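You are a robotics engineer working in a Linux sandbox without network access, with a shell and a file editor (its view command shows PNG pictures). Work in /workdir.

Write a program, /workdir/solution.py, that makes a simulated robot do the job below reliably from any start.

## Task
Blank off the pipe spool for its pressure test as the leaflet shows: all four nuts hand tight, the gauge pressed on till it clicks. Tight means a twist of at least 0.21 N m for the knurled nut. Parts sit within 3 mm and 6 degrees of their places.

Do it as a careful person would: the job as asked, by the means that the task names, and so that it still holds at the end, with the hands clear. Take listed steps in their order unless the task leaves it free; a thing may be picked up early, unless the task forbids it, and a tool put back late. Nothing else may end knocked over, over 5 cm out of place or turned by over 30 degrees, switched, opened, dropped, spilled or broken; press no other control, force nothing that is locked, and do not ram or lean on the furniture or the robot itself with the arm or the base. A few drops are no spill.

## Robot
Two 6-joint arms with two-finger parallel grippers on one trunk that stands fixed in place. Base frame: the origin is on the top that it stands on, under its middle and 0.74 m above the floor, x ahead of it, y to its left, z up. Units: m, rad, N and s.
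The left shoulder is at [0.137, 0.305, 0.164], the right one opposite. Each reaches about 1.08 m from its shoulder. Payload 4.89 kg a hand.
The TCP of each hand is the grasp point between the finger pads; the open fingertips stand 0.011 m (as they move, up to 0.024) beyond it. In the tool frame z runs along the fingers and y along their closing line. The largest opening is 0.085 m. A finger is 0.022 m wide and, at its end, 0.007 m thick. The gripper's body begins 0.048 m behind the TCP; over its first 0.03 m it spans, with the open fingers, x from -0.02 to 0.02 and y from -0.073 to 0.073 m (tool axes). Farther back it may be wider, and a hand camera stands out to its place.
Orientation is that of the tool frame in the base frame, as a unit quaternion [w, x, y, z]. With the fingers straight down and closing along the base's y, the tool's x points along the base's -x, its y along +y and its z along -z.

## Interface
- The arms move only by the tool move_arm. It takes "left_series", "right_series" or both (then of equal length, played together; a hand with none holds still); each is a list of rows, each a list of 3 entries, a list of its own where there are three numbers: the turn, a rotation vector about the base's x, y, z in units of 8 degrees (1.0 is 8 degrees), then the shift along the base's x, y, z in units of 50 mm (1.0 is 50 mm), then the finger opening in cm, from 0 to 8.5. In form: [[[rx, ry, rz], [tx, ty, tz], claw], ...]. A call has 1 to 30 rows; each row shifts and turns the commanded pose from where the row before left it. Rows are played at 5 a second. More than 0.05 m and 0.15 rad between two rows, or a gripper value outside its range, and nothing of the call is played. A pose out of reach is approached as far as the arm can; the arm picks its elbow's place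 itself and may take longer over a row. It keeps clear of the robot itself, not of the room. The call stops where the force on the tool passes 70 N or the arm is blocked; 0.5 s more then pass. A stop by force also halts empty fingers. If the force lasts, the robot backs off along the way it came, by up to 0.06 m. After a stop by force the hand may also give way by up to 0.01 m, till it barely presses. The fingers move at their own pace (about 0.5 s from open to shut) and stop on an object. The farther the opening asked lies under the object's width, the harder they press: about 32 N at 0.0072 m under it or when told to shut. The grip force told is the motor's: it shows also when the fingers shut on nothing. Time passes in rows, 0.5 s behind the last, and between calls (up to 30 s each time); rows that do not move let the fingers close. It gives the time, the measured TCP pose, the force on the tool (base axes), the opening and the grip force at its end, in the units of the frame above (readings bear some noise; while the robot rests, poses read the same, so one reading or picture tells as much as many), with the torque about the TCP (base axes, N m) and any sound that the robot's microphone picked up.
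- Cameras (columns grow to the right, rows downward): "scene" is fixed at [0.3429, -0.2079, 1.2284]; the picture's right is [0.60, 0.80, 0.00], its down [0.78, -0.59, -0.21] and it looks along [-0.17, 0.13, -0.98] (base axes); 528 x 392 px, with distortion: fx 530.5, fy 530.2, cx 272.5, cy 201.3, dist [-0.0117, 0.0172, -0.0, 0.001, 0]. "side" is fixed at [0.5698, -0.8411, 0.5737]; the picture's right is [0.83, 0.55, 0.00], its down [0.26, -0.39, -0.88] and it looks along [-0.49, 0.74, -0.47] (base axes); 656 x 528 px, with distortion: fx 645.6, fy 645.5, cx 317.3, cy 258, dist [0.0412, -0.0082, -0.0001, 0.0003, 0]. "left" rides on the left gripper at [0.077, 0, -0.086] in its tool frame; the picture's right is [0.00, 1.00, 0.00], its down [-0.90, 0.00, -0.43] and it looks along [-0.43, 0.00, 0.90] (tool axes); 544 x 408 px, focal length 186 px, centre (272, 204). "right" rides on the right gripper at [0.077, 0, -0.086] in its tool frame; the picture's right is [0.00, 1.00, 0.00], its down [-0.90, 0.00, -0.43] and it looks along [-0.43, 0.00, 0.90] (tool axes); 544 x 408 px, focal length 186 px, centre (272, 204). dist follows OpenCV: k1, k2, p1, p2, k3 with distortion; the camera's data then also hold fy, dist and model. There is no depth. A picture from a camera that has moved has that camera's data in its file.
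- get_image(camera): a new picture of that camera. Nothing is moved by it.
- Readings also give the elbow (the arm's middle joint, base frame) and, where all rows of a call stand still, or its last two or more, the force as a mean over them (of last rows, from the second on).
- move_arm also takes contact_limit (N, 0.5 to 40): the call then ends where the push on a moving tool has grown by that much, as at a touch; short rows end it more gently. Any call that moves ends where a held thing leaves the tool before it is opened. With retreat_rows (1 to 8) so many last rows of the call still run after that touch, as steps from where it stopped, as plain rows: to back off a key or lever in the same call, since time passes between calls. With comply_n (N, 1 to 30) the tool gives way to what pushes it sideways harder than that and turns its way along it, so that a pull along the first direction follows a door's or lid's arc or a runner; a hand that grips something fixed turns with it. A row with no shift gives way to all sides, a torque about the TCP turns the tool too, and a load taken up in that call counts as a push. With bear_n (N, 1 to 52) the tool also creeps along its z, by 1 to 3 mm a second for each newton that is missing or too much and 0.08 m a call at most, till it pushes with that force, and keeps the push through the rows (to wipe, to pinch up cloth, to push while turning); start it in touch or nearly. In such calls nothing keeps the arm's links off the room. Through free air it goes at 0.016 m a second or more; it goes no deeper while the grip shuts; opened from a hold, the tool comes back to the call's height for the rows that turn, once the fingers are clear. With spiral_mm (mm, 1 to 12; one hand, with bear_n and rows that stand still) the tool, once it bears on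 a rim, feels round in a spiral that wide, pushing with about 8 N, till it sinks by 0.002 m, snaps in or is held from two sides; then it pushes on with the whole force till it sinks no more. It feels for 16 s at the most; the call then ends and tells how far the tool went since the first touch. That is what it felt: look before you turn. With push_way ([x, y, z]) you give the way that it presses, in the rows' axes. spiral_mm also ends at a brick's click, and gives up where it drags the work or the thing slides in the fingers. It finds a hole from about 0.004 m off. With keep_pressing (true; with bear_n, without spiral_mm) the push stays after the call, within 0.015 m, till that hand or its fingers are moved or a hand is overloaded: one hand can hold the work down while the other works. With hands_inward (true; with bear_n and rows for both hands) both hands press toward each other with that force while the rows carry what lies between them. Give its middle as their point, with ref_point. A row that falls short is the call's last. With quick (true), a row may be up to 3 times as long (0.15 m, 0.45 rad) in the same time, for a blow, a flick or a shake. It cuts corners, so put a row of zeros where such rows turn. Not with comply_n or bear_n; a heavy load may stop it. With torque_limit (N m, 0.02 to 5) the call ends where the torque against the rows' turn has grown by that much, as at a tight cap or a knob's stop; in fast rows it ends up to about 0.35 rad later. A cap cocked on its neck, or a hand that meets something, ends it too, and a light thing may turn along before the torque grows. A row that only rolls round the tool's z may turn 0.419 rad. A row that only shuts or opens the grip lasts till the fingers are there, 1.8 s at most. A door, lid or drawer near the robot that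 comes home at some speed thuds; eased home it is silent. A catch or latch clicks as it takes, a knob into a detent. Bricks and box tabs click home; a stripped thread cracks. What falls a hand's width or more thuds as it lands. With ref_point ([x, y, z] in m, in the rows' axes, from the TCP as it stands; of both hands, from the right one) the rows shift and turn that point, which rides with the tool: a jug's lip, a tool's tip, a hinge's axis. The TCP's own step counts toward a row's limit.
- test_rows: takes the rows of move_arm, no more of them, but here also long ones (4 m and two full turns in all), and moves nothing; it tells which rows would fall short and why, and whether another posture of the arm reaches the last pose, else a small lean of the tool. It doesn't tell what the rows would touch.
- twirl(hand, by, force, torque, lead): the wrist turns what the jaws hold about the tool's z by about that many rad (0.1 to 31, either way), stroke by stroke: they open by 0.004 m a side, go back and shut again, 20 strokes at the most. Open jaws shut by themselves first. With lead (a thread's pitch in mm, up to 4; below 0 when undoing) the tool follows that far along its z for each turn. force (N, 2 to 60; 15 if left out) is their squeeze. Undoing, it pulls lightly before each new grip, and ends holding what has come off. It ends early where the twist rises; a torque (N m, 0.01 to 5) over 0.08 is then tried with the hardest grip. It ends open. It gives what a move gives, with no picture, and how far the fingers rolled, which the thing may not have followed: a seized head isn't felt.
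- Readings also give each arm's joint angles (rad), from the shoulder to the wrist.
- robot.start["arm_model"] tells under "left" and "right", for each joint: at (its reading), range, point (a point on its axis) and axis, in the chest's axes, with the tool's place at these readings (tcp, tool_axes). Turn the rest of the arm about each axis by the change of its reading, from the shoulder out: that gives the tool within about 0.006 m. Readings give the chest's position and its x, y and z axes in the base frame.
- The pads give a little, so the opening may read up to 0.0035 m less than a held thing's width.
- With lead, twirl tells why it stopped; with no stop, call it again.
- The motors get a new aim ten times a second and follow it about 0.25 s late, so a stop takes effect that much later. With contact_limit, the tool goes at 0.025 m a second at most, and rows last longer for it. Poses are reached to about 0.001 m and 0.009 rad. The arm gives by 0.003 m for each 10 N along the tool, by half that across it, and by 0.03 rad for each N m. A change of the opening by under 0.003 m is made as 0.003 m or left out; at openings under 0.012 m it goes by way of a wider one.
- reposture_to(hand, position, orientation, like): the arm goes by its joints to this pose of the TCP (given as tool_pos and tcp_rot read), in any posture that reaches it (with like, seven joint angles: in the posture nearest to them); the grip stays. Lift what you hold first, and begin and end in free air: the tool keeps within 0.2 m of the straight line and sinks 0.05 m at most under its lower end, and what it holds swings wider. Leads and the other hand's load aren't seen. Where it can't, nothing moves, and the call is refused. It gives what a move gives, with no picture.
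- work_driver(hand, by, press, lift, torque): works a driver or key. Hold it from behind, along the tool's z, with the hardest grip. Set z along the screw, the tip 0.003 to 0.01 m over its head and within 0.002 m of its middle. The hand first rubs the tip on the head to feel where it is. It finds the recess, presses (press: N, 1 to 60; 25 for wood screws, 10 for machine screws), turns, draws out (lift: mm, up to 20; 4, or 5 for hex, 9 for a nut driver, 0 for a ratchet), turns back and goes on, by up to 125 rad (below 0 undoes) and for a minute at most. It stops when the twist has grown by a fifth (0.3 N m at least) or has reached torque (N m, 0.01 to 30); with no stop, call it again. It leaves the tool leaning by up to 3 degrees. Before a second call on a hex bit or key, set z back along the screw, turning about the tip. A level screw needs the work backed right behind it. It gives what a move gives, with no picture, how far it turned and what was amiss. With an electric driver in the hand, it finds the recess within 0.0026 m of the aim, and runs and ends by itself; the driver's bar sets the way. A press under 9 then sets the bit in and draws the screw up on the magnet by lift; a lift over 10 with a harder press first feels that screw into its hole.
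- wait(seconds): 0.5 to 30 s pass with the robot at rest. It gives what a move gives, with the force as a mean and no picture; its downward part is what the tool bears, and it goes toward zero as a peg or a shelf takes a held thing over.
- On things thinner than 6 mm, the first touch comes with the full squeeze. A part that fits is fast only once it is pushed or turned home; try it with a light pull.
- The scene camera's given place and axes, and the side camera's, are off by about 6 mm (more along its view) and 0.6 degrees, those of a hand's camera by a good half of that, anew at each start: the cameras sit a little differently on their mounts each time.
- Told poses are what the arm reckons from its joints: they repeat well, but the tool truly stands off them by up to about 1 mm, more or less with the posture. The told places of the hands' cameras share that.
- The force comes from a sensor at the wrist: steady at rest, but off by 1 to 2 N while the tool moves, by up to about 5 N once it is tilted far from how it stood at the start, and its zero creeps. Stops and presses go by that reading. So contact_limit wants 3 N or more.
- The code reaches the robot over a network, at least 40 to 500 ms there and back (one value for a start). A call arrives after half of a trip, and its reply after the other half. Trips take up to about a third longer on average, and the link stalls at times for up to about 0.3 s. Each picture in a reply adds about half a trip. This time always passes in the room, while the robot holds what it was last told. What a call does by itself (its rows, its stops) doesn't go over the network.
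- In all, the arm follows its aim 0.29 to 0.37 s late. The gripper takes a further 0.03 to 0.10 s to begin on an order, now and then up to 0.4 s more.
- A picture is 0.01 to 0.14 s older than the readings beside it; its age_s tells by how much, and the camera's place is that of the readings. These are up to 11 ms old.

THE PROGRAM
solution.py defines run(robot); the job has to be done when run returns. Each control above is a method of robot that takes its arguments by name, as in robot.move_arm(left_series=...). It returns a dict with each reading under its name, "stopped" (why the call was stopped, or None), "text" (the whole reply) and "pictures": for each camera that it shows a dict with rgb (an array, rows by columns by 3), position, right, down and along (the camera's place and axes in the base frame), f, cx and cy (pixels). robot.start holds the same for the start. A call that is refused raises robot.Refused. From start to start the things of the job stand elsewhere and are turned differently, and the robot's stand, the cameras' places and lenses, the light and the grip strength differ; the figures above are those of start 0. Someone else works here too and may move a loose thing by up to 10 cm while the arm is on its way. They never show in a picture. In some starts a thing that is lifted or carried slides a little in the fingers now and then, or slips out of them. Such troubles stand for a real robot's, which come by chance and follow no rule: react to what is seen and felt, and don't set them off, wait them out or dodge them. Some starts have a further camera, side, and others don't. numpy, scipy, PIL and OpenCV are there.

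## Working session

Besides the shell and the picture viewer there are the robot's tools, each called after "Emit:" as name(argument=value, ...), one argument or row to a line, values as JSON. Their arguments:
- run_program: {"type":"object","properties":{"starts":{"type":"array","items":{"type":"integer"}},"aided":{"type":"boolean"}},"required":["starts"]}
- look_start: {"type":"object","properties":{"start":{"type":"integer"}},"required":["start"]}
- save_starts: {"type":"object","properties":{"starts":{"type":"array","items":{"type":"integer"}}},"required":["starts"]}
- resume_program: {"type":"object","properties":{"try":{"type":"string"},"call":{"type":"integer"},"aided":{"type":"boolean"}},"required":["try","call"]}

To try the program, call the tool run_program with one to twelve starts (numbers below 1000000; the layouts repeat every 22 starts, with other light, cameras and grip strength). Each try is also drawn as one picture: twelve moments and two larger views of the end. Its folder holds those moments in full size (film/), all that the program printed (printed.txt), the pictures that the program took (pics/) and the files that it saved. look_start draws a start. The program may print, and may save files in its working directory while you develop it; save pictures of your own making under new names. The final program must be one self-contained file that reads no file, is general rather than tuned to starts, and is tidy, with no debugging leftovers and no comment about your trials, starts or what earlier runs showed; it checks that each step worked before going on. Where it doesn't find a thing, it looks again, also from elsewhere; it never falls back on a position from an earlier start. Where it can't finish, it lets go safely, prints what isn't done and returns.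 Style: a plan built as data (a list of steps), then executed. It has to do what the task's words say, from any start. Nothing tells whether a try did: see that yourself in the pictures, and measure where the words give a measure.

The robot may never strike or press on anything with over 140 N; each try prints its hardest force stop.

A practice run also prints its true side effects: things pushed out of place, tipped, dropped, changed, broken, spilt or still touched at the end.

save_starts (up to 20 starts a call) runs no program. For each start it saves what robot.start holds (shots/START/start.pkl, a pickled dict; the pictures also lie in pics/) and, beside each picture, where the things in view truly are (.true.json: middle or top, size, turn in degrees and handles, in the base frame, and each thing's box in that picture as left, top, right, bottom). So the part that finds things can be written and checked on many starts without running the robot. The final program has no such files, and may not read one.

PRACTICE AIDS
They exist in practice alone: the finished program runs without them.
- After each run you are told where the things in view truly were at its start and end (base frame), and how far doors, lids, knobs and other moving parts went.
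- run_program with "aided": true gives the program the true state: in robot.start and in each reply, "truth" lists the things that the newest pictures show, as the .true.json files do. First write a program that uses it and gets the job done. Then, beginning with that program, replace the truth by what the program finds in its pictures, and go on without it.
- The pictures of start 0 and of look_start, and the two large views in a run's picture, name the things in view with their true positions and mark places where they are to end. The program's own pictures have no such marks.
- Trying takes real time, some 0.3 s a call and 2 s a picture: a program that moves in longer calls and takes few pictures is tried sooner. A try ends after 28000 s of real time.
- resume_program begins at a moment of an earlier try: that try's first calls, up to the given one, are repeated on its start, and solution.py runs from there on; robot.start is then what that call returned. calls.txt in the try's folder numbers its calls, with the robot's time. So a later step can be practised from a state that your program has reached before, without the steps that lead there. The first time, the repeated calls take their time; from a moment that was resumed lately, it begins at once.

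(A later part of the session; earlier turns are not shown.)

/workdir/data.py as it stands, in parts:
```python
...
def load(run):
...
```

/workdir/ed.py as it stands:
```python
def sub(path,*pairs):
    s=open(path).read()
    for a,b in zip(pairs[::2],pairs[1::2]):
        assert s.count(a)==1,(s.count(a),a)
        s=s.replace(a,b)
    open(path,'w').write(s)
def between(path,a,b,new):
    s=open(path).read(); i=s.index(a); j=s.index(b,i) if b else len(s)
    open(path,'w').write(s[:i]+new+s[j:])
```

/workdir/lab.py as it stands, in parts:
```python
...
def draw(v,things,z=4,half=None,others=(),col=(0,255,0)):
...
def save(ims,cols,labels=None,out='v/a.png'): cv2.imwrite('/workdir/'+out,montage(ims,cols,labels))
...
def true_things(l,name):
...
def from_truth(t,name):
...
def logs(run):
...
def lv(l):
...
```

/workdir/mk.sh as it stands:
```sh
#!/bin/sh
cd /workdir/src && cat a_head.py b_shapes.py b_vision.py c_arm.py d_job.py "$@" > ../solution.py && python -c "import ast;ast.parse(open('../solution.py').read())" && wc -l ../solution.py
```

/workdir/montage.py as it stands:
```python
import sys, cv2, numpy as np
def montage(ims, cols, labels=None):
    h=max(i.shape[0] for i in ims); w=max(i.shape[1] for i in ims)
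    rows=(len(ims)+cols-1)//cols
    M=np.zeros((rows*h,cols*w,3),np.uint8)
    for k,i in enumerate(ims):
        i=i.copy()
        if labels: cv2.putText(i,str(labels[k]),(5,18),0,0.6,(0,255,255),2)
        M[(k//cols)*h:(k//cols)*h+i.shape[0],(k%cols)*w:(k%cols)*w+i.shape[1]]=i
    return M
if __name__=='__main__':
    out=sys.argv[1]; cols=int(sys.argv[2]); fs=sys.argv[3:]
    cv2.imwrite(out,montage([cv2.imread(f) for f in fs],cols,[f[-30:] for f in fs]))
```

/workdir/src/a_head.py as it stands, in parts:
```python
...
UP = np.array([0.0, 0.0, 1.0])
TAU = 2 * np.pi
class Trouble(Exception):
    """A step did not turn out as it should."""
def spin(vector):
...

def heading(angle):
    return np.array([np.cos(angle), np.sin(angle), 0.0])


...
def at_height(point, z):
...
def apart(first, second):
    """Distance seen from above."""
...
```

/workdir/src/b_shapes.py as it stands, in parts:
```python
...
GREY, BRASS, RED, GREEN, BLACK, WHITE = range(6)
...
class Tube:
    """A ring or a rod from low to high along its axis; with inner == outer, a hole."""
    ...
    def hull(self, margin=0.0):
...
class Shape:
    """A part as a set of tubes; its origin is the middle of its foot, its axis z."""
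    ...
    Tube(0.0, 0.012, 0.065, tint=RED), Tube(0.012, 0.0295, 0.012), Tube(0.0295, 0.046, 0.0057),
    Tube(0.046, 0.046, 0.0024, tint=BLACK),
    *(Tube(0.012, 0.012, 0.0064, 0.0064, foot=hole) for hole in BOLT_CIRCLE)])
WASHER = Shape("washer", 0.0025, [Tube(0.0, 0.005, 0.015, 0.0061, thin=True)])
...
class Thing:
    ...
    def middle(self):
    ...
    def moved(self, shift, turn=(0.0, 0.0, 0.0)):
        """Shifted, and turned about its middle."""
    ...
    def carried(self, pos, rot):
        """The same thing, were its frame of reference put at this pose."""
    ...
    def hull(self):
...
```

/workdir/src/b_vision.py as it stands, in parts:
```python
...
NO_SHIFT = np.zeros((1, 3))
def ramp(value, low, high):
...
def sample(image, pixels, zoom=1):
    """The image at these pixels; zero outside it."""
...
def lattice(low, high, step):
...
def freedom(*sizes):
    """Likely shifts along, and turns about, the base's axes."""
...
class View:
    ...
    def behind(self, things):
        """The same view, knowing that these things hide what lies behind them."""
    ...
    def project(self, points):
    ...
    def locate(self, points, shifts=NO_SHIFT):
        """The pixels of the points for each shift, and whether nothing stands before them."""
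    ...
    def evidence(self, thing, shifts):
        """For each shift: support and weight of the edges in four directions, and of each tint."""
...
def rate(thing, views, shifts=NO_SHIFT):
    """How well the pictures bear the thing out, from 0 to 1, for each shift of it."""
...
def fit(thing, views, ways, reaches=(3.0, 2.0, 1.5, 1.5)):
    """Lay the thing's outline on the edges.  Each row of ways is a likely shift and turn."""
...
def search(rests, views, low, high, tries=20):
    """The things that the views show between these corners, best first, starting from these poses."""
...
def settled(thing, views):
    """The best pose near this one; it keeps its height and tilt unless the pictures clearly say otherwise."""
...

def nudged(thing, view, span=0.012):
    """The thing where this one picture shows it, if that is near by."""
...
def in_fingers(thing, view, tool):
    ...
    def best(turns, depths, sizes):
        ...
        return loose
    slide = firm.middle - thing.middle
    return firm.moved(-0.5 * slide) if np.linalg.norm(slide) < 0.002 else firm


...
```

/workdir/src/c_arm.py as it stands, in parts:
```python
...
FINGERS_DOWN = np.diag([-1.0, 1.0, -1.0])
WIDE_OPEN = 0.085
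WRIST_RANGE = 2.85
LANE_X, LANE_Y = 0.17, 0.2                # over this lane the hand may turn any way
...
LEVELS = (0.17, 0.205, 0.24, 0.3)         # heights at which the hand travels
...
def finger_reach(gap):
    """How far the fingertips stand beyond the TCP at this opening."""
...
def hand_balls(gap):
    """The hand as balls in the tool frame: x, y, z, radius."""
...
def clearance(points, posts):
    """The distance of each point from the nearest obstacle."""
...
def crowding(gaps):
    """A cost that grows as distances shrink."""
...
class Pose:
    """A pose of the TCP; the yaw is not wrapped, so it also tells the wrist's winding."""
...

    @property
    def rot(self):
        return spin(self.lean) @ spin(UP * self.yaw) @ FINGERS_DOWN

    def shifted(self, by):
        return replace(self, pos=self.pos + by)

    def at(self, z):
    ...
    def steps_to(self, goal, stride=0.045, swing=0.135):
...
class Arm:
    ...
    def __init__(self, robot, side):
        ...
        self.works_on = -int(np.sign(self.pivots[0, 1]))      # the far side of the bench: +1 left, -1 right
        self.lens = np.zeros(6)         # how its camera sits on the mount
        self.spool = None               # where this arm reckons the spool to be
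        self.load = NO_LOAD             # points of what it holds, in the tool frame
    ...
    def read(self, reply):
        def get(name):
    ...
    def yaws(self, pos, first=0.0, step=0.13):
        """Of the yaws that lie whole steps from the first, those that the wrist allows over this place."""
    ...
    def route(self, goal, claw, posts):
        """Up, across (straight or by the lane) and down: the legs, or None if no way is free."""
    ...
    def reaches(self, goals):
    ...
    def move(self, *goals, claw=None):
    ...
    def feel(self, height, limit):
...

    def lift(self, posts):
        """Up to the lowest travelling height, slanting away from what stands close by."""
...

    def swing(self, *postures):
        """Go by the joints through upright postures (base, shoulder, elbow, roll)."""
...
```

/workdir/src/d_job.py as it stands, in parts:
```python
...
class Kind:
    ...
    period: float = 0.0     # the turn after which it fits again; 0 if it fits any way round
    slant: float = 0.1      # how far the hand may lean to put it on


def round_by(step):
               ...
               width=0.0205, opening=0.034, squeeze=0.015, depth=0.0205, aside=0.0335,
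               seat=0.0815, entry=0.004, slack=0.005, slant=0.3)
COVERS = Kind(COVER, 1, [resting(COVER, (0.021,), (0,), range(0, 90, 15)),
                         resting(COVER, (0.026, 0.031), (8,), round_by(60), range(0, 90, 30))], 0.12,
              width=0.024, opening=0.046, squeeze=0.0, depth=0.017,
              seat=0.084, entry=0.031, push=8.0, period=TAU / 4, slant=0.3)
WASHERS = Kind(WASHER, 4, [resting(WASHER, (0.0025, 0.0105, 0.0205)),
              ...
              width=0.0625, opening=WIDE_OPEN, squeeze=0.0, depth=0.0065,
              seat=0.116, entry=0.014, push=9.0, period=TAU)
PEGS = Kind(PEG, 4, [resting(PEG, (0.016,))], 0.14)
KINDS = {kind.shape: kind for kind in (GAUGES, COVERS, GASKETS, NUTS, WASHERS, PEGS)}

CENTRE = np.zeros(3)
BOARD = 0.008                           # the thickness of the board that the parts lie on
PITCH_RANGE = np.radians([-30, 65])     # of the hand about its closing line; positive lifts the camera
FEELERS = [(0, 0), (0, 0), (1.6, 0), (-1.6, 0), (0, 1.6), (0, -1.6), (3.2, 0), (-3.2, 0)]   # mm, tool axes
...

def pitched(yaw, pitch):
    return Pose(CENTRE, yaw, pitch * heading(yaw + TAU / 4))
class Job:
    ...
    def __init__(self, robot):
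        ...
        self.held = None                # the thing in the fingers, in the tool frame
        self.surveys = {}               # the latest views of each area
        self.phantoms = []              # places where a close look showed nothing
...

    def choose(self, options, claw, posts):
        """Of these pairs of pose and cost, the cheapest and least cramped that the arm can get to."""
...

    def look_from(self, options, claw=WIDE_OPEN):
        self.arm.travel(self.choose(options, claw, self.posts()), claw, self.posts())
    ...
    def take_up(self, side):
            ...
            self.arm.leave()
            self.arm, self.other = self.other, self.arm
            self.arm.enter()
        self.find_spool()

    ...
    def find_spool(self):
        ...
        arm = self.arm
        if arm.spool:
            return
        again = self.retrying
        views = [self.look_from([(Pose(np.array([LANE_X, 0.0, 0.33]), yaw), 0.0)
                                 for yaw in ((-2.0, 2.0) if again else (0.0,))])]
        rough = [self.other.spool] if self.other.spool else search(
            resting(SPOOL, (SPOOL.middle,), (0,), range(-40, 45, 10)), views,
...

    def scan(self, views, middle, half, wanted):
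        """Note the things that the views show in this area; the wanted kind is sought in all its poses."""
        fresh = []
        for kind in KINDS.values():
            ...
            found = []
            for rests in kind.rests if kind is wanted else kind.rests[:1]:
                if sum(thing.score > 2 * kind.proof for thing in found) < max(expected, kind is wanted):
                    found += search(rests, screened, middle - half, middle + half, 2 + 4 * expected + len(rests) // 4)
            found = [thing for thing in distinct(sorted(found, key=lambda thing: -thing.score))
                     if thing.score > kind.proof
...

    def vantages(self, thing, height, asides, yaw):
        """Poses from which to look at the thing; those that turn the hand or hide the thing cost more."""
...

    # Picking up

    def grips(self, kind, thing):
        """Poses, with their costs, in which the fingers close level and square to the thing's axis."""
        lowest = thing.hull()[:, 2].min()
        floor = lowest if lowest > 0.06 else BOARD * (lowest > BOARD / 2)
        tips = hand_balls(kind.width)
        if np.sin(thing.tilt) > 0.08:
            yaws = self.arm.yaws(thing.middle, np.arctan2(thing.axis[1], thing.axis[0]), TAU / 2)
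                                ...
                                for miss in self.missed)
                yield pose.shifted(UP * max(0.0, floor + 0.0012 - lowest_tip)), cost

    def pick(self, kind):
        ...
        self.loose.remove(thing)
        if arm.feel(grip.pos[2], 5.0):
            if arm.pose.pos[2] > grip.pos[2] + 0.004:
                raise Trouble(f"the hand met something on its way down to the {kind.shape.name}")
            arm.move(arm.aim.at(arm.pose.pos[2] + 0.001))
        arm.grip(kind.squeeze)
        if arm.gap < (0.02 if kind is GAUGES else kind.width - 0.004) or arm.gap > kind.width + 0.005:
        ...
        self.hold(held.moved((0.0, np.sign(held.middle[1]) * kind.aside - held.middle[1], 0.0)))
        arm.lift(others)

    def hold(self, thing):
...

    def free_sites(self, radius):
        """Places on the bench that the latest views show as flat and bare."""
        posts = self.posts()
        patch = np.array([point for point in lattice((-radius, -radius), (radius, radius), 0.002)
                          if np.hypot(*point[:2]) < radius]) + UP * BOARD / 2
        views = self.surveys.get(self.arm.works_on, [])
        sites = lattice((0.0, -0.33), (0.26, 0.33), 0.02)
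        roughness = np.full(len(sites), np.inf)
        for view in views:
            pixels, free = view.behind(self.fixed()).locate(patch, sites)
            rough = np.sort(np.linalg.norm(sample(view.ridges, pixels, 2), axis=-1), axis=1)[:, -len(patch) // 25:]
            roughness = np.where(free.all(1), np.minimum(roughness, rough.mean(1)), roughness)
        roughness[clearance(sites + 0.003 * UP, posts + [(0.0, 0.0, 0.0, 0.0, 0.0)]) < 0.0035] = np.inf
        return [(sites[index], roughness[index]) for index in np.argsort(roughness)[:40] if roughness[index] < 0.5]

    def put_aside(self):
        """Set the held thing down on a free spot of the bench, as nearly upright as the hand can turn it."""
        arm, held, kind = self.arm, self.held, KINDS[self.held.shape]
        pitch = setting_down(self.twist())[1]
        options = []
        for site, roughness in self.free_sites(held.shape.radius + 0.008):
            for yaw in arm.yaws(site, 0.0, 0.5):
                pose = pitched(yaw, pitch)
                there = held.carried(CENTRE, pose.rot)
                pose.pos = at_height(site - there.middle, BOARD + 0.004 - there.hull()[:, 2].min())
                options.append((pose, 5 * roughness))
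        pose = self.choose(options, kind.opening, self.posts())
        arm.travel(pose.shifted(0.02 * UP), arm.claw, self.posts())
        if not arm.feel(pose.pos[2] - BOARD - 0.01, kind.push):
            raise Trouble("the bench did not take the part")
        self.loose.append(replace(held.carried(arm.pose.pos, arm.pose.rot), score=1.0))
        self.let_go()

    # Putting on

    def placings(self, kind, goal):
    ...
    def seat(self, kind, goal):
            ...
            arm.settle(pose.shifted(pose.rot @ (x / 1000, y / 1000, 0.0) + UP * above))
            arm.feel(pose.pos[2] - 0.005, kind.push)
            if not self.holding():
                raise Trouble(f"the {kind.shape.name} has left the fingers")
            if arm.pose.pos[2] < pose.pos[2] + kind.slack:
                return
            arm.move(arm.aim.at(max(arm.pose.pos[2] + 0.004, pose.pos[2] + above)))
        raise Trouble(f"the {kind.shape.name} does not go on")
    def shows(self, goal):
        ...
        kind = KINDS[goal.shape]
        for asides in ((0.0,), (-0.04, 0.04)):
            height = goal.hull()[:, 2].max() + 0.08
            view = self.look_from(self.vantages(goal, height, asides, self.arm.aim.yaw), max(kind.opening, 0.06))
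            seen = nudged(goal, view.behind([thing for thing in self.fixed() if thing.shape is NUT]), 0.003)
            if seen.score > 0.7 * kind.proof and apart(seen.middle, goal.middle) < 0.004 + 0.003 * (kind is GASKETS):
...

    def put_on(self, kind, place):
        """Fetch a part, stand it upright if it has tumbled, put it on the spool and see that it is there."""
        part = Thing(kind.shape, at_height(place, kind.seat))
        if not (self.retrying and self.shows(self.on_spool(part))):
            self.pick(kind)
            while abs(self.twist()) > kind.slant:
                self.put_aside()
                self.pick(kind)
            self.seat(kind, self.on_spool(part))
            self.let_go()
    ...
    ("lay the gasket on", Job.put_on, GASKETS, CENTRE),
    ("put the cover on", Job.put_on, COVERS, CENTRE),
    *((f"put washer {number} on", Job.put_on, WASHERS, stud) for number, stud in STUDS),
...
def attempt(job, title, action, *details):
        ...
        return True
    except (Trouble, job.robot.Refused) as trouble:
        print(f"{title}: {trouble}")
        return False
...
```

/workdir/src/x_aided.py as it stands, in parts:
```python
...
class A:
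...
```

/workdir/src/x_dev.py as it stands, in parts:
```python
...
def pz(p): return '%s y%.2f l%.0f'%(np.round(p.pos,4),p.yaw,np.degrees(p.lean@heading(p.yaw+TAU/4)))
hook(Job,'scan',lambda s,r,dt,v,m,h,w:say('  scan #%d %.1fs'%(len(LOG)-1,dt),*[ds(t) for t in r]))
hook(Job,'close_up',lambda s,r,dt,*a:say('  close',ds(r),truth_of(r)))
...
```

```bash
cd /workdir && cat > e.py <<'E'
import pickle,glob,numpy as np
np.set_printoptions(precision=0,suppress=True)
for f in sorted(glob.glob('runs/01[4-9]_*/log.pkl')+glob.glob('runs/020*/log.pkl')):
    L=pickle.load(open(f,'rb')); out=[]
    for l in L:
        if not l.get('truth') or not (0.017<l['gap']<0.032 or 0.06<l['gap']<0.064): continue
        for t in l['truth']:
            r=l['rot'].T@(np.array(t['centre'])-l['pos'])*1000
            n=t['name'].split()[-1]
            if np.linalg.norm(r)<50 and abs(r[1])<(40 if n=='gasket' else 4) and l['pos'][2]>0.05:
                w={'gasket':.0208,'cover':.024,'washer':.0297,'nut':.0293,'gauge':.0625}.get(n,0)
                if abs(l['gap']-w)<0.002: out.append((n,r,t['tilt']))
    ref={}
    for n,r,t in out: ref.setdefault(n,[]).append((r[0],r[2],t))
    s=''
    for n,v in ref.items():
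        v=np.array(v); 
        if np.abs(v[:,0]).max()>2 or np.ptp(v[:,1])>2.5 or v[:,2].max()>3:
            o=[]
            for x in v:
                if not o or np.abs(x-o[-1]).max()>1.8: o.append(x)
            s+=' '+n+' '+' '.join('(%.0f %.0f|%.0f)'%tuple(x) for x in o[:9])
    if s: print(f[5:-8],s[:330])
E
python e.py
```

```text
014_start0  washer (-0 20|1) (-0 22|1) (1 45|0)
016_start1  washer (1 20|0) (0 45|0)
016_start14  washer (0 20|21) (0 19|18) (0 20|13) (-0 19|7) (0 19|1) (-0 19|22) (-1 18|19) (-1 19|15) (-1 44|0)
016_start17  cover (-2 19|26) (-3 21|15) (-3 22|2) (-2 21|0) washer (1 20|0) (0 19|2) (-0 45|0)
016_start3  washer (0 20|1) (-2 20|21) (-1 20|18) (-0 20|1)
017_start11  washer (-0 18|1) (-0 20|1) (-0 44|0)
017_start12  cover (-2 16|16) (-1 16|8) (-0 21|0)
017_start15  washer (0 20|1) (-0 45|0)
017_start16  washer (0 19|20) (1 19|16) (-0 19|5) (0 19|23) (-0 19|14) (-0 19|8) (-0 20|1) (0 19|23) (-1 19|15) nut (-0 20|0) (-1 26|0) (-1 19|1) (1 20|0)
017_start2  washer (0 20|0) (-0 23|0) (-0 20|1) (-0 44|0)
017_start4  gasket (-0 25|9) (-0 20|3) washer (-0 19|0) (0 20|2) (0 23|0) (0 20|0) (-1 45|0)
017_start5  cover (-1 21|48) (-2 22|16) (-2 21|0) washer (0 20|1) (6 36|25) (9 29|13) (7 29|13) (3 31|22) (1 43|17) nut (1 19|0) (-1 16|16) (-0 20|0) (1 16|13) gauge (-0 27|0) (0 26|2) (-4 24|13) (-6 20|21)
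017_start6  washer (-0 20|1) (1 23|0) (-0 44|0)
017_start7  washer (-0 20|1) (-0 22|0) (-0 19|1) (0 45|0) nut (0 21|0) (-1 27|1) (0 21|0)
017_start8  washer (0 20|1) (0 23|0) (-0 20|0) (1 45|0)
017_start9  washer (-0 20|1) (1 45|0) (-1 44|0) (1 45|0)
020_start0  gasket (0 27|15) (1 28|17)
020_start10  cover (-2 17|19) (0 21|1) washer (0 19|2) (-1 23|180) (-1 23|1) (-0 19|0)
020_start12  washer (-0 19|1) (0 18|8) (0 19|1) nut (-0 20|0) (4 11|0) (-1 19|0)
020_start2  washer (0 19|1) (1 23|0) (-1 19|2)
020_start3  washer (0 18|2) (-1 19|4) (1 19|2) (1 18|19) (0 23|0)
020_start4  gasket (-0 24|6) washer (0 19|2) (-0 22|0) (-0 19|0) gauge (3 27|0)
020_start5  cover (-1 16|17) washer (1 20|0) (1 20|6) (-0 19|2) (2 15|22) (1 15|18) (1 15|6) (3 15|3) (2 13|9)
020_start8  washer (1 20|1) (-1 23|0) (-1 19|2) (1 19|1) nut (1 20|0) (4 12|1) (-1 15|180) (-0 11|180)
020_start9  nut (0 19|0) (5 13|0) (0 21|0)
```

```bash
cd /workdir && cat > e.py <<'E'
from lab import *
import re
ims=[]
def comp(t,vs):
    e,iv,c,b=(sum(x) for x in zip(*(v.evidence(t,NO_SHIFT) for v in vs))); return np.round((e/(iv+.05))[0],2),np.round(((c+.5)/(b+1))[0],2)
for s in (2,3,4,6,8,9,10,12):
    run='020_start%d'%s; L=logs(run)
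    txt=open(f'runs/{run}/say.txt').read(); txt=txt[txt.index('put nut 1 on'):]
    i=int(re.search(r'held #(\d+)',txt)[1]); l=L[i]; v=lv(l)
    t=min(true_things(l,'nut'),key=lambda t:np.linalg.norm(t['centre']-l['pos'])); T=fit(from_truth(t,'nut'),[v],freedom(.002,.002,.0002,0,0,0))
    print(s,round(T.score,2),*comp(T,[v]))
    ims.append(draw(v,[T],6,32)); 
    if s in (2,3,4,6): ims.append(cv2.getRectSubPix(cv2.resize(l['cam']['rgb'][:,:,::-1],None,fx=6,fy=6,interpolation=cv2.INTER_CUBIC),(384,384),tuple(float(round((a+.5)*6))+.5 for a in v.project(T.middle))))
save(ims,4)
for s,i in ((3,7),(7,7),(10,7),(4,7),(2,7)):
    L=logs('020_start%d'%s); vs=[lv(L[i-1]),lv(L[i])]; T=from_truth(true_things(L[i],'cover')[0],'cover'); T=settled(T,vs); print('cover',s,round(T.score,2),*comp(T,vs))
E
python e.py
```

```text
2 0.16 [0.24 0.17 0.18 0.24] [0.9  0.87]
3 0.24 [0.31 0.25 0.26 0.31] [0.93 0.91]
4 0.21 [0.24 0.25 0.23 0.22] [0.92 0.95]
6 0.23 [0.32 0.26 0.26 0.31] [0.87 0.89]
8 0.29 [0.36 0.44 0.43 0.36] [0.88 0.7 ]
9 0.3 [0.34 0.4  0.38 0.33] [0.96 0.79]
10 0.29 [0.32 0.38 0.38 0.33] [0.96 0.82]
12 0.35 [0.41 0.49 0.5  0.43] [0.97 0.69]
cover 3 0.12 [0.62 0.65 0.67 0.64] [0.83 0.84 0.01]
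cover 7 0.12 [0.59 0.62 0.66 0.62] [0.83 0.89 0.01]
cover 10 0.12 [0.62 0.62 0.66 0.65] [0.84 0.88 0.01]
cover 4 0.23 [0.62 0.6  0.59 0.61] [0.84 0.76 0.09]
cover 2 0.12 [0.6  0.61 0.63 0.63] [0.85 0.79 0.01]
```

View /workdir/v/a.png

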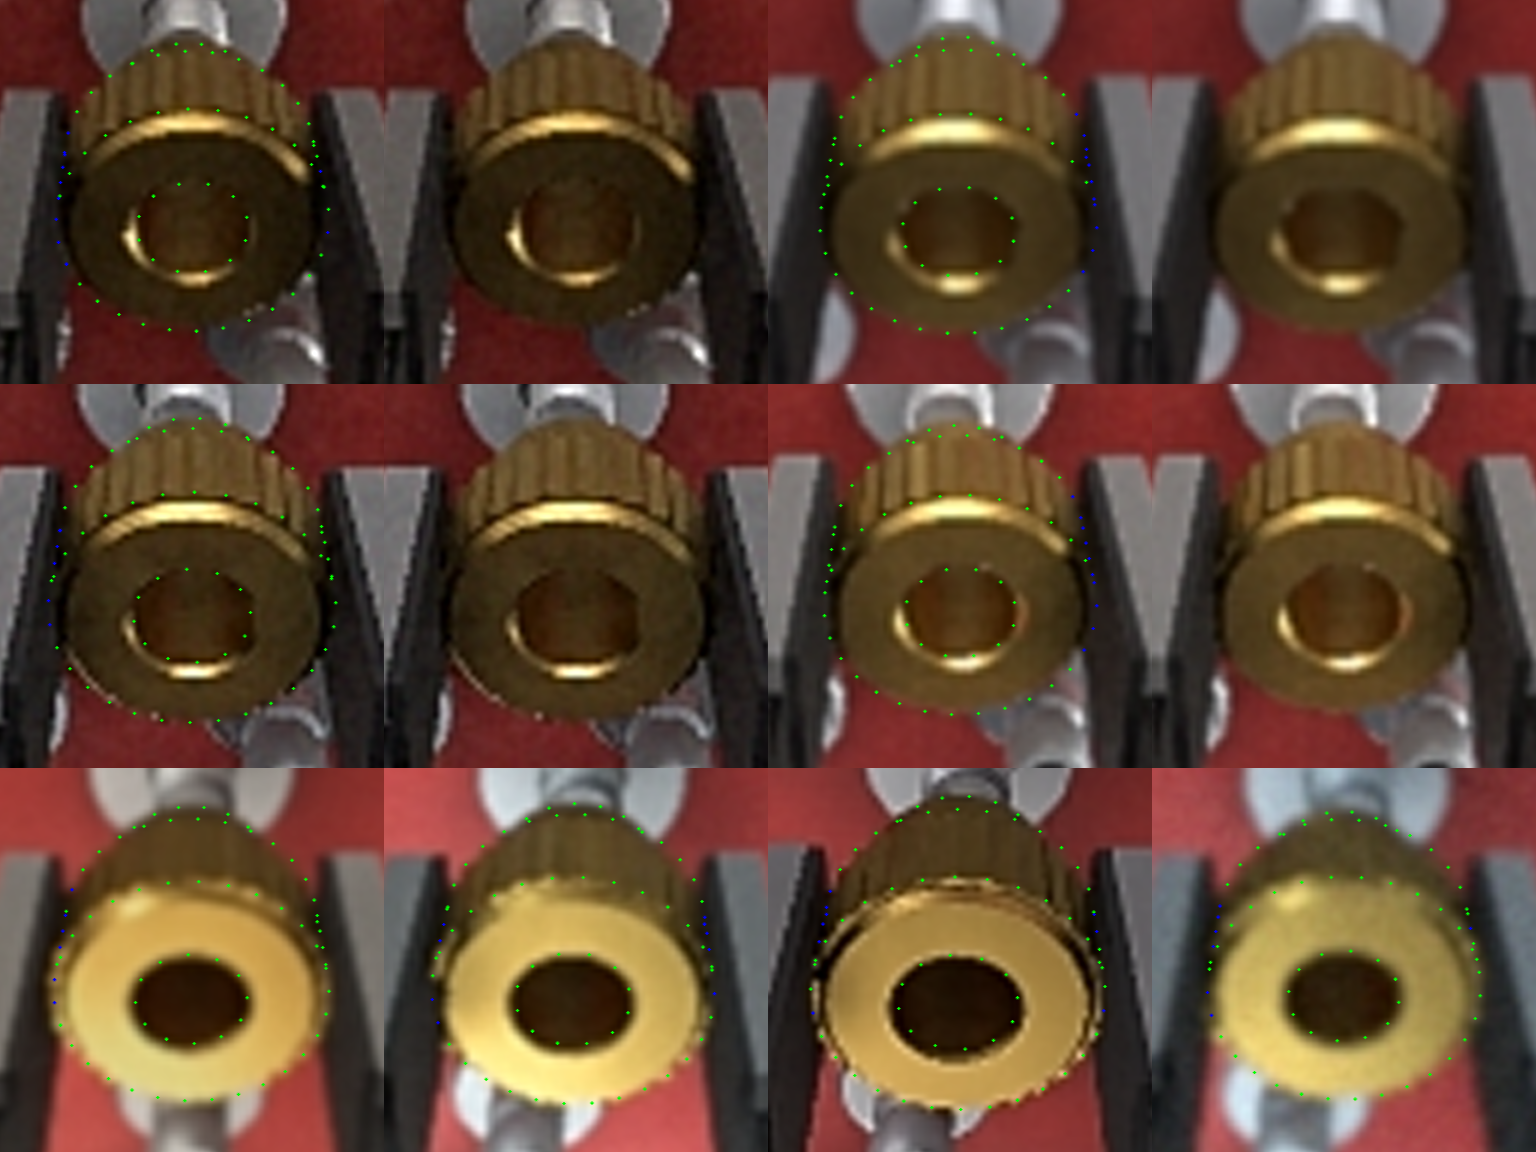

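```bash
cd /workdir && cat > e.py <<'E'
from lab import *
import re
S=[];H=[]
for s in (2,3,4,6,8,9,10,12):
    run='020_start%d'%s; L=logs(run)
    txt=open(f'runs/{run}/say.txt').read(); txt=txt[txt.index('put nut 1 on'):]
    for i in [int(x) for x in re.findall(r'held #(\d+)',txt)][:2]:
        for k,dst in ((i,H),(i-1,S),(i-2,S)):
            l=L[k]; v=lv(l)
            t=min(true_things(l,'nut'),key=lambda t:np.linalg.norm(t['centre']-l['pos']))
            if t['tilt']<2: dst.append((v,fit(from_truth(t,'nut'),[v],freedom(.002,.002,.0002,0,0,0))))
print(len(S),len(H))
def mk(p):
    R,lo,hi,Rt,zt,Rh,Rb=p
    return Shape('nut',.017,[Tube(0,lo,Rb,tint=BRASS),Tube(lo,hi,R,tint=BRASS)]+([Tube(zt,zt,Rt,Rt)] if Rt else [])+[Tube(0,0,Rh,tint=BLACK),Tube(.024,.024,Rh,tint=BLACK)])
def ev(p):
    sh=mk(p); return [np.mean([fit(replace(t,shape=sh),[v],freedom(.001,.001,.0001,0,0,0),(1.5,)).score for v,t in D]) for D in (S,H)]
for p in ([.0148,.011,.0235,0,0,.006,.01],[.0148,.011,.0225,.0136,.024,.0064,.01]):
    p=np.array(p); b=ev(p); print(p*1000,b)
    for it in range(2):
      for k in range(7):
        if p[k]==0: continue
        for d in (.0003,-.0003):
            while True:
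                q=p.copy(); q[k]+=d; e=ev(q)
                if sum(e)>sum(b)+.001: p,b=q,e
                else: break
    print(p*1000,b)
E
time python e.py
```

```text
32 16
[14.8 11.  23.5  0.   0.   6.  10. ] [np.float64(0.4213663195451156), np.float64(0.26541234703236893)]
[14.8 11.3 23.5  0.   0.   6.  10. ] [np.float64(0.4250436173530645), np.float64(0.26550524569493805)]
[14.8 11.  22.5 13.6 24.   6.4 10. ] [np.float64(0.3475301957136929), np.float64(0.2212079198207716)]
[14.8 11.3 23.4 14.5 24.   5.8 10.3] [np.float64(0.4236834066908009), np.float64(0.2452719424621402)]
real	0m7.867s
user	0m7.530s
sys	0m0.563s
```

```bash
cd /workdir && cp -r src src_020 && cat > e.py <<'E'
from ed import *
sub('src/b_shapes.py',"    Tube(0.046, 0.046, 0.0024, tint=BLACK),\n","    Tube(0.046, 0.046, 0.0024, 0.0024),\n")
sub('src/b_vision.py',
'''def nudged(thing, view, span=0.012):''','''def spun(thing, views):
    """The thing, turned about its axis to where its holes fit best."""
    turned = [thing.moved(0.0, thing.axis * angle) for angle in np.radians(range(-45, 45, 3))]
    return fit(max(turned, key=lambda one: rate(one, views)[0]), views,
               freedom(0.001, 0.001, 0.0003, 0.003, 0.003, 0.05), (2.0, 1.5))


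def nudged(thing, view, span=0.012):''',
'''    slide = firm.middle - thing.middle
    return firm.moved(-0.5 * slide) if np.linalg.norm(slide) < 0.002 else firm
''','''    slide, ray = firm.middle - thing.middle, firm.middle - view.eye
    if abs(slide @ x) > 0.003 and thing.shape.radius < 0.02:      # one picture can't tell this from sinking
        return firm.moved(-ray * (slide @ x) / (ray @ x))
    return firm.moved(-0.5 * slide) if np.linalg.norm(slide) < 0.002 else firm
''')
sub('src/c_arm.py',
'''WIDE_OPEN = 0.085
''','''CAMERA = np.array([0.077, 0.0, -0.086])   # in the tool frame
WIDE_OPEN = 0.085
''',
'''    def shifted(self, by):''','''    @property
    def eye(self):
        return self.pos + self.rot @ CAMERA

    def shifted(self, by):''',
'''        self.lens = np.zeros(6)         # how its camera sits on the mount
''','''        self.lens = np.zeros(6)         # how its camera sits on the mount; zero until that is learnt
''')
between('src/c_arm.py','    def lift(self, posts):','    def swing(','''    def lift(self, posts, rise):
        """Straight up by the rise, then away from what stands close by, then up to travelling height."""
        def cost(legs):
            return 10 * apart(legs[0].pos, legs[1].pos) + sum(
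                crowding(self.gaps(a.steps_to(b, 0.015), self.gap, posts)) for a, b in zip(legs, legs[1:]))

        clear = self.aim.shifted(rise * UP)
        shifts = [np.zeros(3)] + [size * heading(angle) for size in (0.02, 0.04) for angle in np.arange(8) * TAU / 8]
        ways = sorted(([clear, aside, aside.at(max(aside.pos[2] + 0.03, LEVELS[0]))]
                       for shift in shifts for aside in [clear.shifted(shift + rise * UP)]), key=cost)
        self.move(*next((legs for legs in ways[:4] if self.reaches(legs)), [clear.at(ways[0][2].pos[2])]))

''')
sub('src/d_job.py',
'''    slant: float = 0.1      # how far the hand may lean to put it on
''','''    slant: float = 0.1      # how far the hand may lean to put it on
    rise: float = 0.02      # how far it must go straight up to come free of its stand
''',
"seat=0.0815, entry=0.004, slack=0.005, slant=0.3)","seat=0.0815, entry=0.004, slack=0.005, slant=0.3, rise=0.004)",
"range(0, 90, 30))], 0.12,","range(0, 90, 30))], 0.2,",
"push=8.0, period=TAU / 4, slant=0.3)","push=8.0, period=TAU / 4, slant=0.4, rise=0.006)",
"entry=0.014, push=9.0, period=TAU)","entry=0.014, push=9.0, period=TAU, slant=0.5)",
"(0.016,))], 0.14)","(0.016,))], 0.25)",
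'''        self.surveys = {} ''','''        self.source = None              # the same thing as it lay before
        self.surveys = {} ''',
'''            self.arm, self.other = self.other, self.arm
''','''            self.arm, self.other = self.other, self.arm
            self.arm.spool = self.arm.spool or self.other.spool
''',
'''        if arm.spool:
            return
''','''        if arm.lens.any():
            return
''',
"rough = [self.other.spool] if self.other.spool else search(","rough = [arm.spool] if arm.spool else search(",
'''    def scan(self, views, middle, half, wanted):
        """Note the things that the views show in this area; the wanted kind is sought in all its poses."""
''','''    def scan(self, views, middle, half, wanted, thorough=False):
        """Note the things that the views show in this area; only the wanted kind is sought in odd poses."""
''',
'''            for rests in kind.rests if kind is wanted else kind.rests[:1]:
                if sum(thing.score > 2 * kind.proof for thing in found) < max(expected, kind is wanted):
                    found += search(rests, screened, middle - half, middle + half, 2 + 4 * expected + len(rests) // 4)
''','''            for rests in kind.rests if kind is wanted else kind.rests[:1]:
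                if thorough or sum(thing.score > 2 * kind.proof for thing in found) < max(expected, kind is wanted):
                    found += search(rests, screened, middle - half, middle + half, 4 + 4 * expected + len(rests) // 4)
''')
between('src/d_job.py','    def vantages(','    # Picking up','''    def vantages(self, thing, yaw, eyes=()):
        """Poses from which to look at the thing, with their costs: best near, at this yaw, unlike these eyes."""
        posts = self.posts(but=thing)
        low = at_height(thing.middle, max(thing.hull()[:, 2].max() + 0.045, thing.middle[2] + 0.075))
        for turn, *offset in product(self.arm.yaws(low, yaw, 0.45), (0.0, 0.04), (0.0, -0.06, 0.06), (0.0, 0.04, 0.08)):
            pose = Pose(low + spin(UP * turn) @ offset, turn)
            sight = np.linspace(pose.eye, thing.middle + 0.02 * UP, 15)
            hidden = ramp(clearance(sight, posts).min(), 0.012, -0.005)
            alike = sum(ramp(angle_between(pose.eye - thing.middle, eye - thing.middle), 0.8, 0.2) for eye in eyes)
            yield pose, 0.3 * abs(turn - yaw) + 12 * np.linalg.norm(offset) + 4 * float(hidden + alike)

    def close_up(self, kind, thing):
        """The thing as near views from three sides show it."""
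        for _ in range(3):
            grip = min(self.grips(kind, thing), key=lambda pair: self.cost(*pair, kind.opening, self.posts(but=thing)))[0]
            views = []
            for last in (False, False, True):
                eyes = [view.eye for view in views] + [grip.shifted(0.06 * UP).eye] * (not last)
                views.append(self.look_from(self.vantages(thing, grip.yaw, eyes), max(kind.opening, 0.06)))
            self.loose.remove(thing)
            area = at_height(thing.middle, thing.foot if thing.foot > 0.06 else 0.0), np.array([0.04, 0.04, 0.0])
            seen = [one for one in self.scan(views, *area, kind, thorough=True)
                    if one.shape is kind.shape and rate(one, views[-1:])[0] > 0.5 * kind.proof]
            if not seen:
                self.phantoms = self.phantoms[-3:] + [thing] * (thing.score < 1.5 * kind.proof)
                raise Trouble(f"the {kind.shape.name} is not where it was")
            thing, before = min(seen, key=lambda one: apart(one.middle, thing.middle)), thing
            if apart(thing.middle, before.middle) < 0.015:
                break
        if kind is COVERS:
            self.loose.remove(thing)
            self.loose.append(thing := spun(thing, views))
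        return thing

''')
between('src/d_job.py','    def choose(','    def look_from(','''    def cost(self, pose, extra, claw, posts):
        """What speaks against a pose: the hand is cramped there, or has far to turn."""
        gaps = self.arm.gaps([pose.shifted(z * UP) for z in (0.0, 0.02, 0.05)], claw, posts)
        return extra + crowding(gaps) + 0.05 * abs(pose.yaw - self.arm.aim.yaw) + BARRED * (gaps.min() < -0.001)

    def choose(self, options, claw, posts):
        """Of these pairs of pose and cost, the best that the arm can get to."""
        rated = sorted(((self.cost(*option, claw, posts), option[0]) for option in options), key=lambda pair: pair[0])
        for cost, pose in rated[:16]:
            if cost < BARRED and self.arm.route(pose, claw, self.posts()):
                return pose
        raise Trouble("there is no room for the hand")

''')
sub('src/d_job.py','''CENTRE = np.zeros(3)
''','''CENTRE = np.zeros(3)
BARRED = 1e4                            # the cost of a pose for which there is no room
''',
'''        lowest = thing.hull()[:, 2].min()
        floor = lowest if lowest > 0.06 else BOARD * (lowest > BOARD / 2)
        tips''','''        tips''',
"yield pose.shifted(UP * max(0.0, floor + 0.0012 - lowest_tip)), cost","yield pose.shifted(UP * max(0.0, floor_under(thing) + 0.0012 - lowest_tip)), cost",
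'''def pitched(yaw, pitch):''','''def floor_under(thing):
    """The height of the bench, the board or the part of the spool that the thing is over."""
    return thing.foot if thing.foot > 0.06 else BOARD * (thing.foot > BOARD / 2)


def pitched(yaw, pitch):''',
'''        if arm.feel(grip.pos[2], 5.0):
            if arm.pose.pos[2] > grip.pos[2] + 0.004:
                raise Trouble(f"the hand met something on its way down to the {kind.shape.name}")
            arm.move(arm.aim.at(arm.pose.pos[2] + 0.001))
''','''        flush = grip.pos[2] - finger_reach(kind.width) < floor_under(thing) + 0.002    # the tips are to touch down
        if arm.feel(grip.pos[2] - 0.005 * flush, 5.0) and arm.pose.pos[2] > grip.pos[2] + 0.004:
            raise Trouble(f"the hand met something on its way down to the {kind.shape.name}")
''',
'''        arm.lift(others)
''','''        self.source = thing
        arm.lift(others, kind.rise if thing.foot < 0.06 else 0.035)
''')
between('src/d_job.py','    def free_sites(','    # Putting on','''    def free_sites(self, radius):
        """Places on the bench that the latest views show as flat and bare, with their roughness."""
        patch = np.array([point for point in lattice((-radius, -radius), (radius, radius), 0.002)
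                          if np.hypot(*point[:2]) < radius])
        sites = lattice((0.08, -0.3), (0.26, 0.3), 0.02) + UP * BOARD / 2
        roughness = np.full(len(sites), np.inf)
        for view in self.surveys.get(self.arm.works_on, []):
            pixels, free = view.behind(self.fixed()).locate(patch, sites)
            rough = np.sort(np.linalg.norm(sample(view.ridges, pixels, 2), axis=-1), axis=1)[:, -len(patch) // 25:]
            roughness = np.where(free.all(1), np.minimum(roughness, rough.mean(1)), roughness)
        return [(at_height(sites[index], BOARD), roughness[index])
                for index in np.argsort(roughness)[:40] if roughness[index] < 0.5]

    def put_aside(self):
        """Set the held thing down, as nearly upright as the hand can turn it: on a free spot, or where it lay."""
        arm, held, kind = self.arm, self.held, KINDS[self.held.shape]
        pitch = setting_down(self.twist())[1]
        sites = self.free_sites(held.shape.radius + 0.008)
        if self.source.foot < 0.06:
            sites.append((at_height(self.source.middle, max(self.source.foot, BOARD)), 0.4))
        options = []
        for site, roughness in sites:
            for yaw in arm.yaws(site, 0.0, 0.5):
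                pose = pitched(yaw, pitch)
                there = held.carried(CENTRE, pose.rot)
                pose.pos = at_height(site - there.middle, site[2] + 0.004 - there.foot)
                options.append((pose, 5 * roughness))
        pose = self.choose(options, kind.opening, self.posts())
        arm.travel(pose.shifted(0.02 * UP), arm.claw, self.posts())
        if not arm.feel(pose.pos[2] - 0.03, kind.push):
            raise Trouble("the bench did not take the part")
        self.loose.append(replace(held.carried(arm.pose.pos, arm.pose.rot), score=1.0))
        self.let_go()

''')
sub('src/d_job.py',
'''            arm.feel(pose.pos[2] - 0.005, kind.push)
            if not self.holding():
                raise Trouble(f"the {kind.shape.name} has left the fingers")
            if arm.pose.pos[2] < pose.pos[2] + kind.slack:
                return
''','''            borne = arm.feel(pose.pos[2] - 0.005, kind.push)
            if not self.holding():
                raise Trouble(f"the {kind.shape.name} has left the fingers")
            if not borne:
                break
            if arm.pose.pos[2] < pose.pos[2] + kind.slack:
                return
''',
'''        for asides in ((0.0,), (-0.04, 0.04)):
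            height = goal.hull()[:, 2].max() + 0.08
            view = self.look_from(self.vantages(goal, height, asides, self.arm.aim.yaw), max(kind.opening, 0.06))
''','''        eyes = []
        for _ in range(2):
            view = self.look_from(self.vantages(goal, self.arm.aim.yaw, eyes), max(kind.opening, 0.06))
            eyes.append(view.eye)
''',
'''        if not (self.retrying and self.shows(self.on_spool(part))):
            self.pick(kind)
            while abs(self.twist()) > kind.slant:
                self.put_aside()
                self.pick(kind)
''','''        if self.holding() or not (self.retrying and self.shows(self.on_spool(part))):
            self.fetch(kind)
''',
'''    def put_on(self, kind, place):
        """Fetch a part, stand it upright if it has tumbled, put it on the spool and see that it is there."""
''','''    def fetch(self, kind):
        """Get a part into the fingers, the right way up; one that has tumbled is set down and taken anew."""
        for _ in range(4):
            if not self.holding():
                self.pick(kind)
            if abs(self.twist()) < kind.slant:
                return
            self.put_aside()
        raise Trouble(f"the {kind.shape.name} is not upright")

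    def put_on(self, kind, place):
        """Fetch a part, put it on the spool and see that it is there."""
''',
'''    except (Trouble, job.robot.Refused) as trouble:
''','''    except Exception as trouble:        # whatever it was, the job must go on or end safely
''')
sub('src/b_shapes.py','''    @property
    def tilt(self):''','''    @property
    def foot(self):
        """The height of its lowest point."""
        return float(self.hull()[:, 2].min())

    @property
    def tilt(self):''')
sub('src/a_head.py','''def heading(angle):''','''def angle_between(first, second):
    return float(np.arctan2(np.linalg.norm(np.cross(first, second)), first @ second))


def heading(angle):''')
sub('src/x_dev.py',"lambda s,r,dt,v,m,h,w:","lambda s,r,dt,*a,**k:")
E
python e.py && grep -n "thing.foot\|floor_under" src/d_job.py | head -20; ./mk.sh x_dev.py
```

```text
75:def floor_under(thing):
77:    return thing.foot if thing.foot > 0.06 else BOARD * (thing.foot > BOARD / 2)
265:            area = at_height(thing.middle, thing.foot if thing.foot > 0.06 else 0.0), np.array([0.04, 0.04, 0.0])
302:                yield pose.shifted(UP * max(0.0, floor_under(thing) + 0.0012 - lowest_tip)), cost
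315:        flush = grip.pos[2] - finger_reach(kind.width) < floor_under(thing) + 0.002    # the tips are to touch down
325:        arm.lift(others, kind.rise if thing.foot < 0.06 else 0.035)
1500 ../solution.py
```

```bash
cd /workdir && cat > e.py <<'E'
from ed import *
sub('src/d_job.py',"        tips = hand_balls(kind.width)\n","        tips, floor = hand_balls(kind.width), floor_under(thing)\n","max(0.0, floor_under(thing) + 0.0012","max(0.0, floor + 0.0012")
E
python e.py; ./mk.sh x_dev.py; cat > e.py <<'E'
from lab import *
for s,i in ((3,None),(4,None),(11,None),(10,None)):
    run='020_start%d'%s; L=logs(run); import re
    txt=open(f'runs/{run}/say.txt').read(); txt=txt[txt.index('put the cover on'):]
    i=int(re.search(r'held #(\d+)',txt)[1])-1
    vs=[lv(L[i-1]),lv(L[i])]; T=from_truth(true_things(L[i],'cover')[0],'cover'); c=at_height(T.middle,0)
    t0=time.time(); r=search(COVERS.rests[0],vs,c-[.04,.04,0],c+[.04,.04,0],9)[0]; r2=spun(r,vs)
    print(s,np.degrees([T.yaw,r.yaw,r2.yaw])%90,r.score,r2.score,(r2.middle-T.middle)*1000,time.time()-t0)
    vs=[lv(L[6]),lv(L[7])]; print('  survey',settled(from_truth(true_things(L[7],'cover')[0],'cover'),vs).score)
E
python e.py
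```

```text
1500 ../solution.py
3 [83.   60.12 82.33] 0.4057373066559258 0.5587326084527717 [-0.28 -0.28  0.07] 0.30457425117492676
  survey 0.5243441008909896
4 [82.   78.18 82.13] 0.4084051208207104 0.5265154806925106 [-0.64  0.76  0.3 ] 0.2987182140350342
  survey 0.4741800840579397
11 [ 9.   60.08  9.32] 0.39113718356621124 0.5083368882330206 [-0.26  0.34  0.13] 0.3569357395172119
  survey 0.5194951892449716
10 [ 7.   74.91  7.03] 0.37423231520408773 0.510084566430986 [0.26 0.47 0.01] 0.2981886863708496
  survey 0.5332966128688563
```

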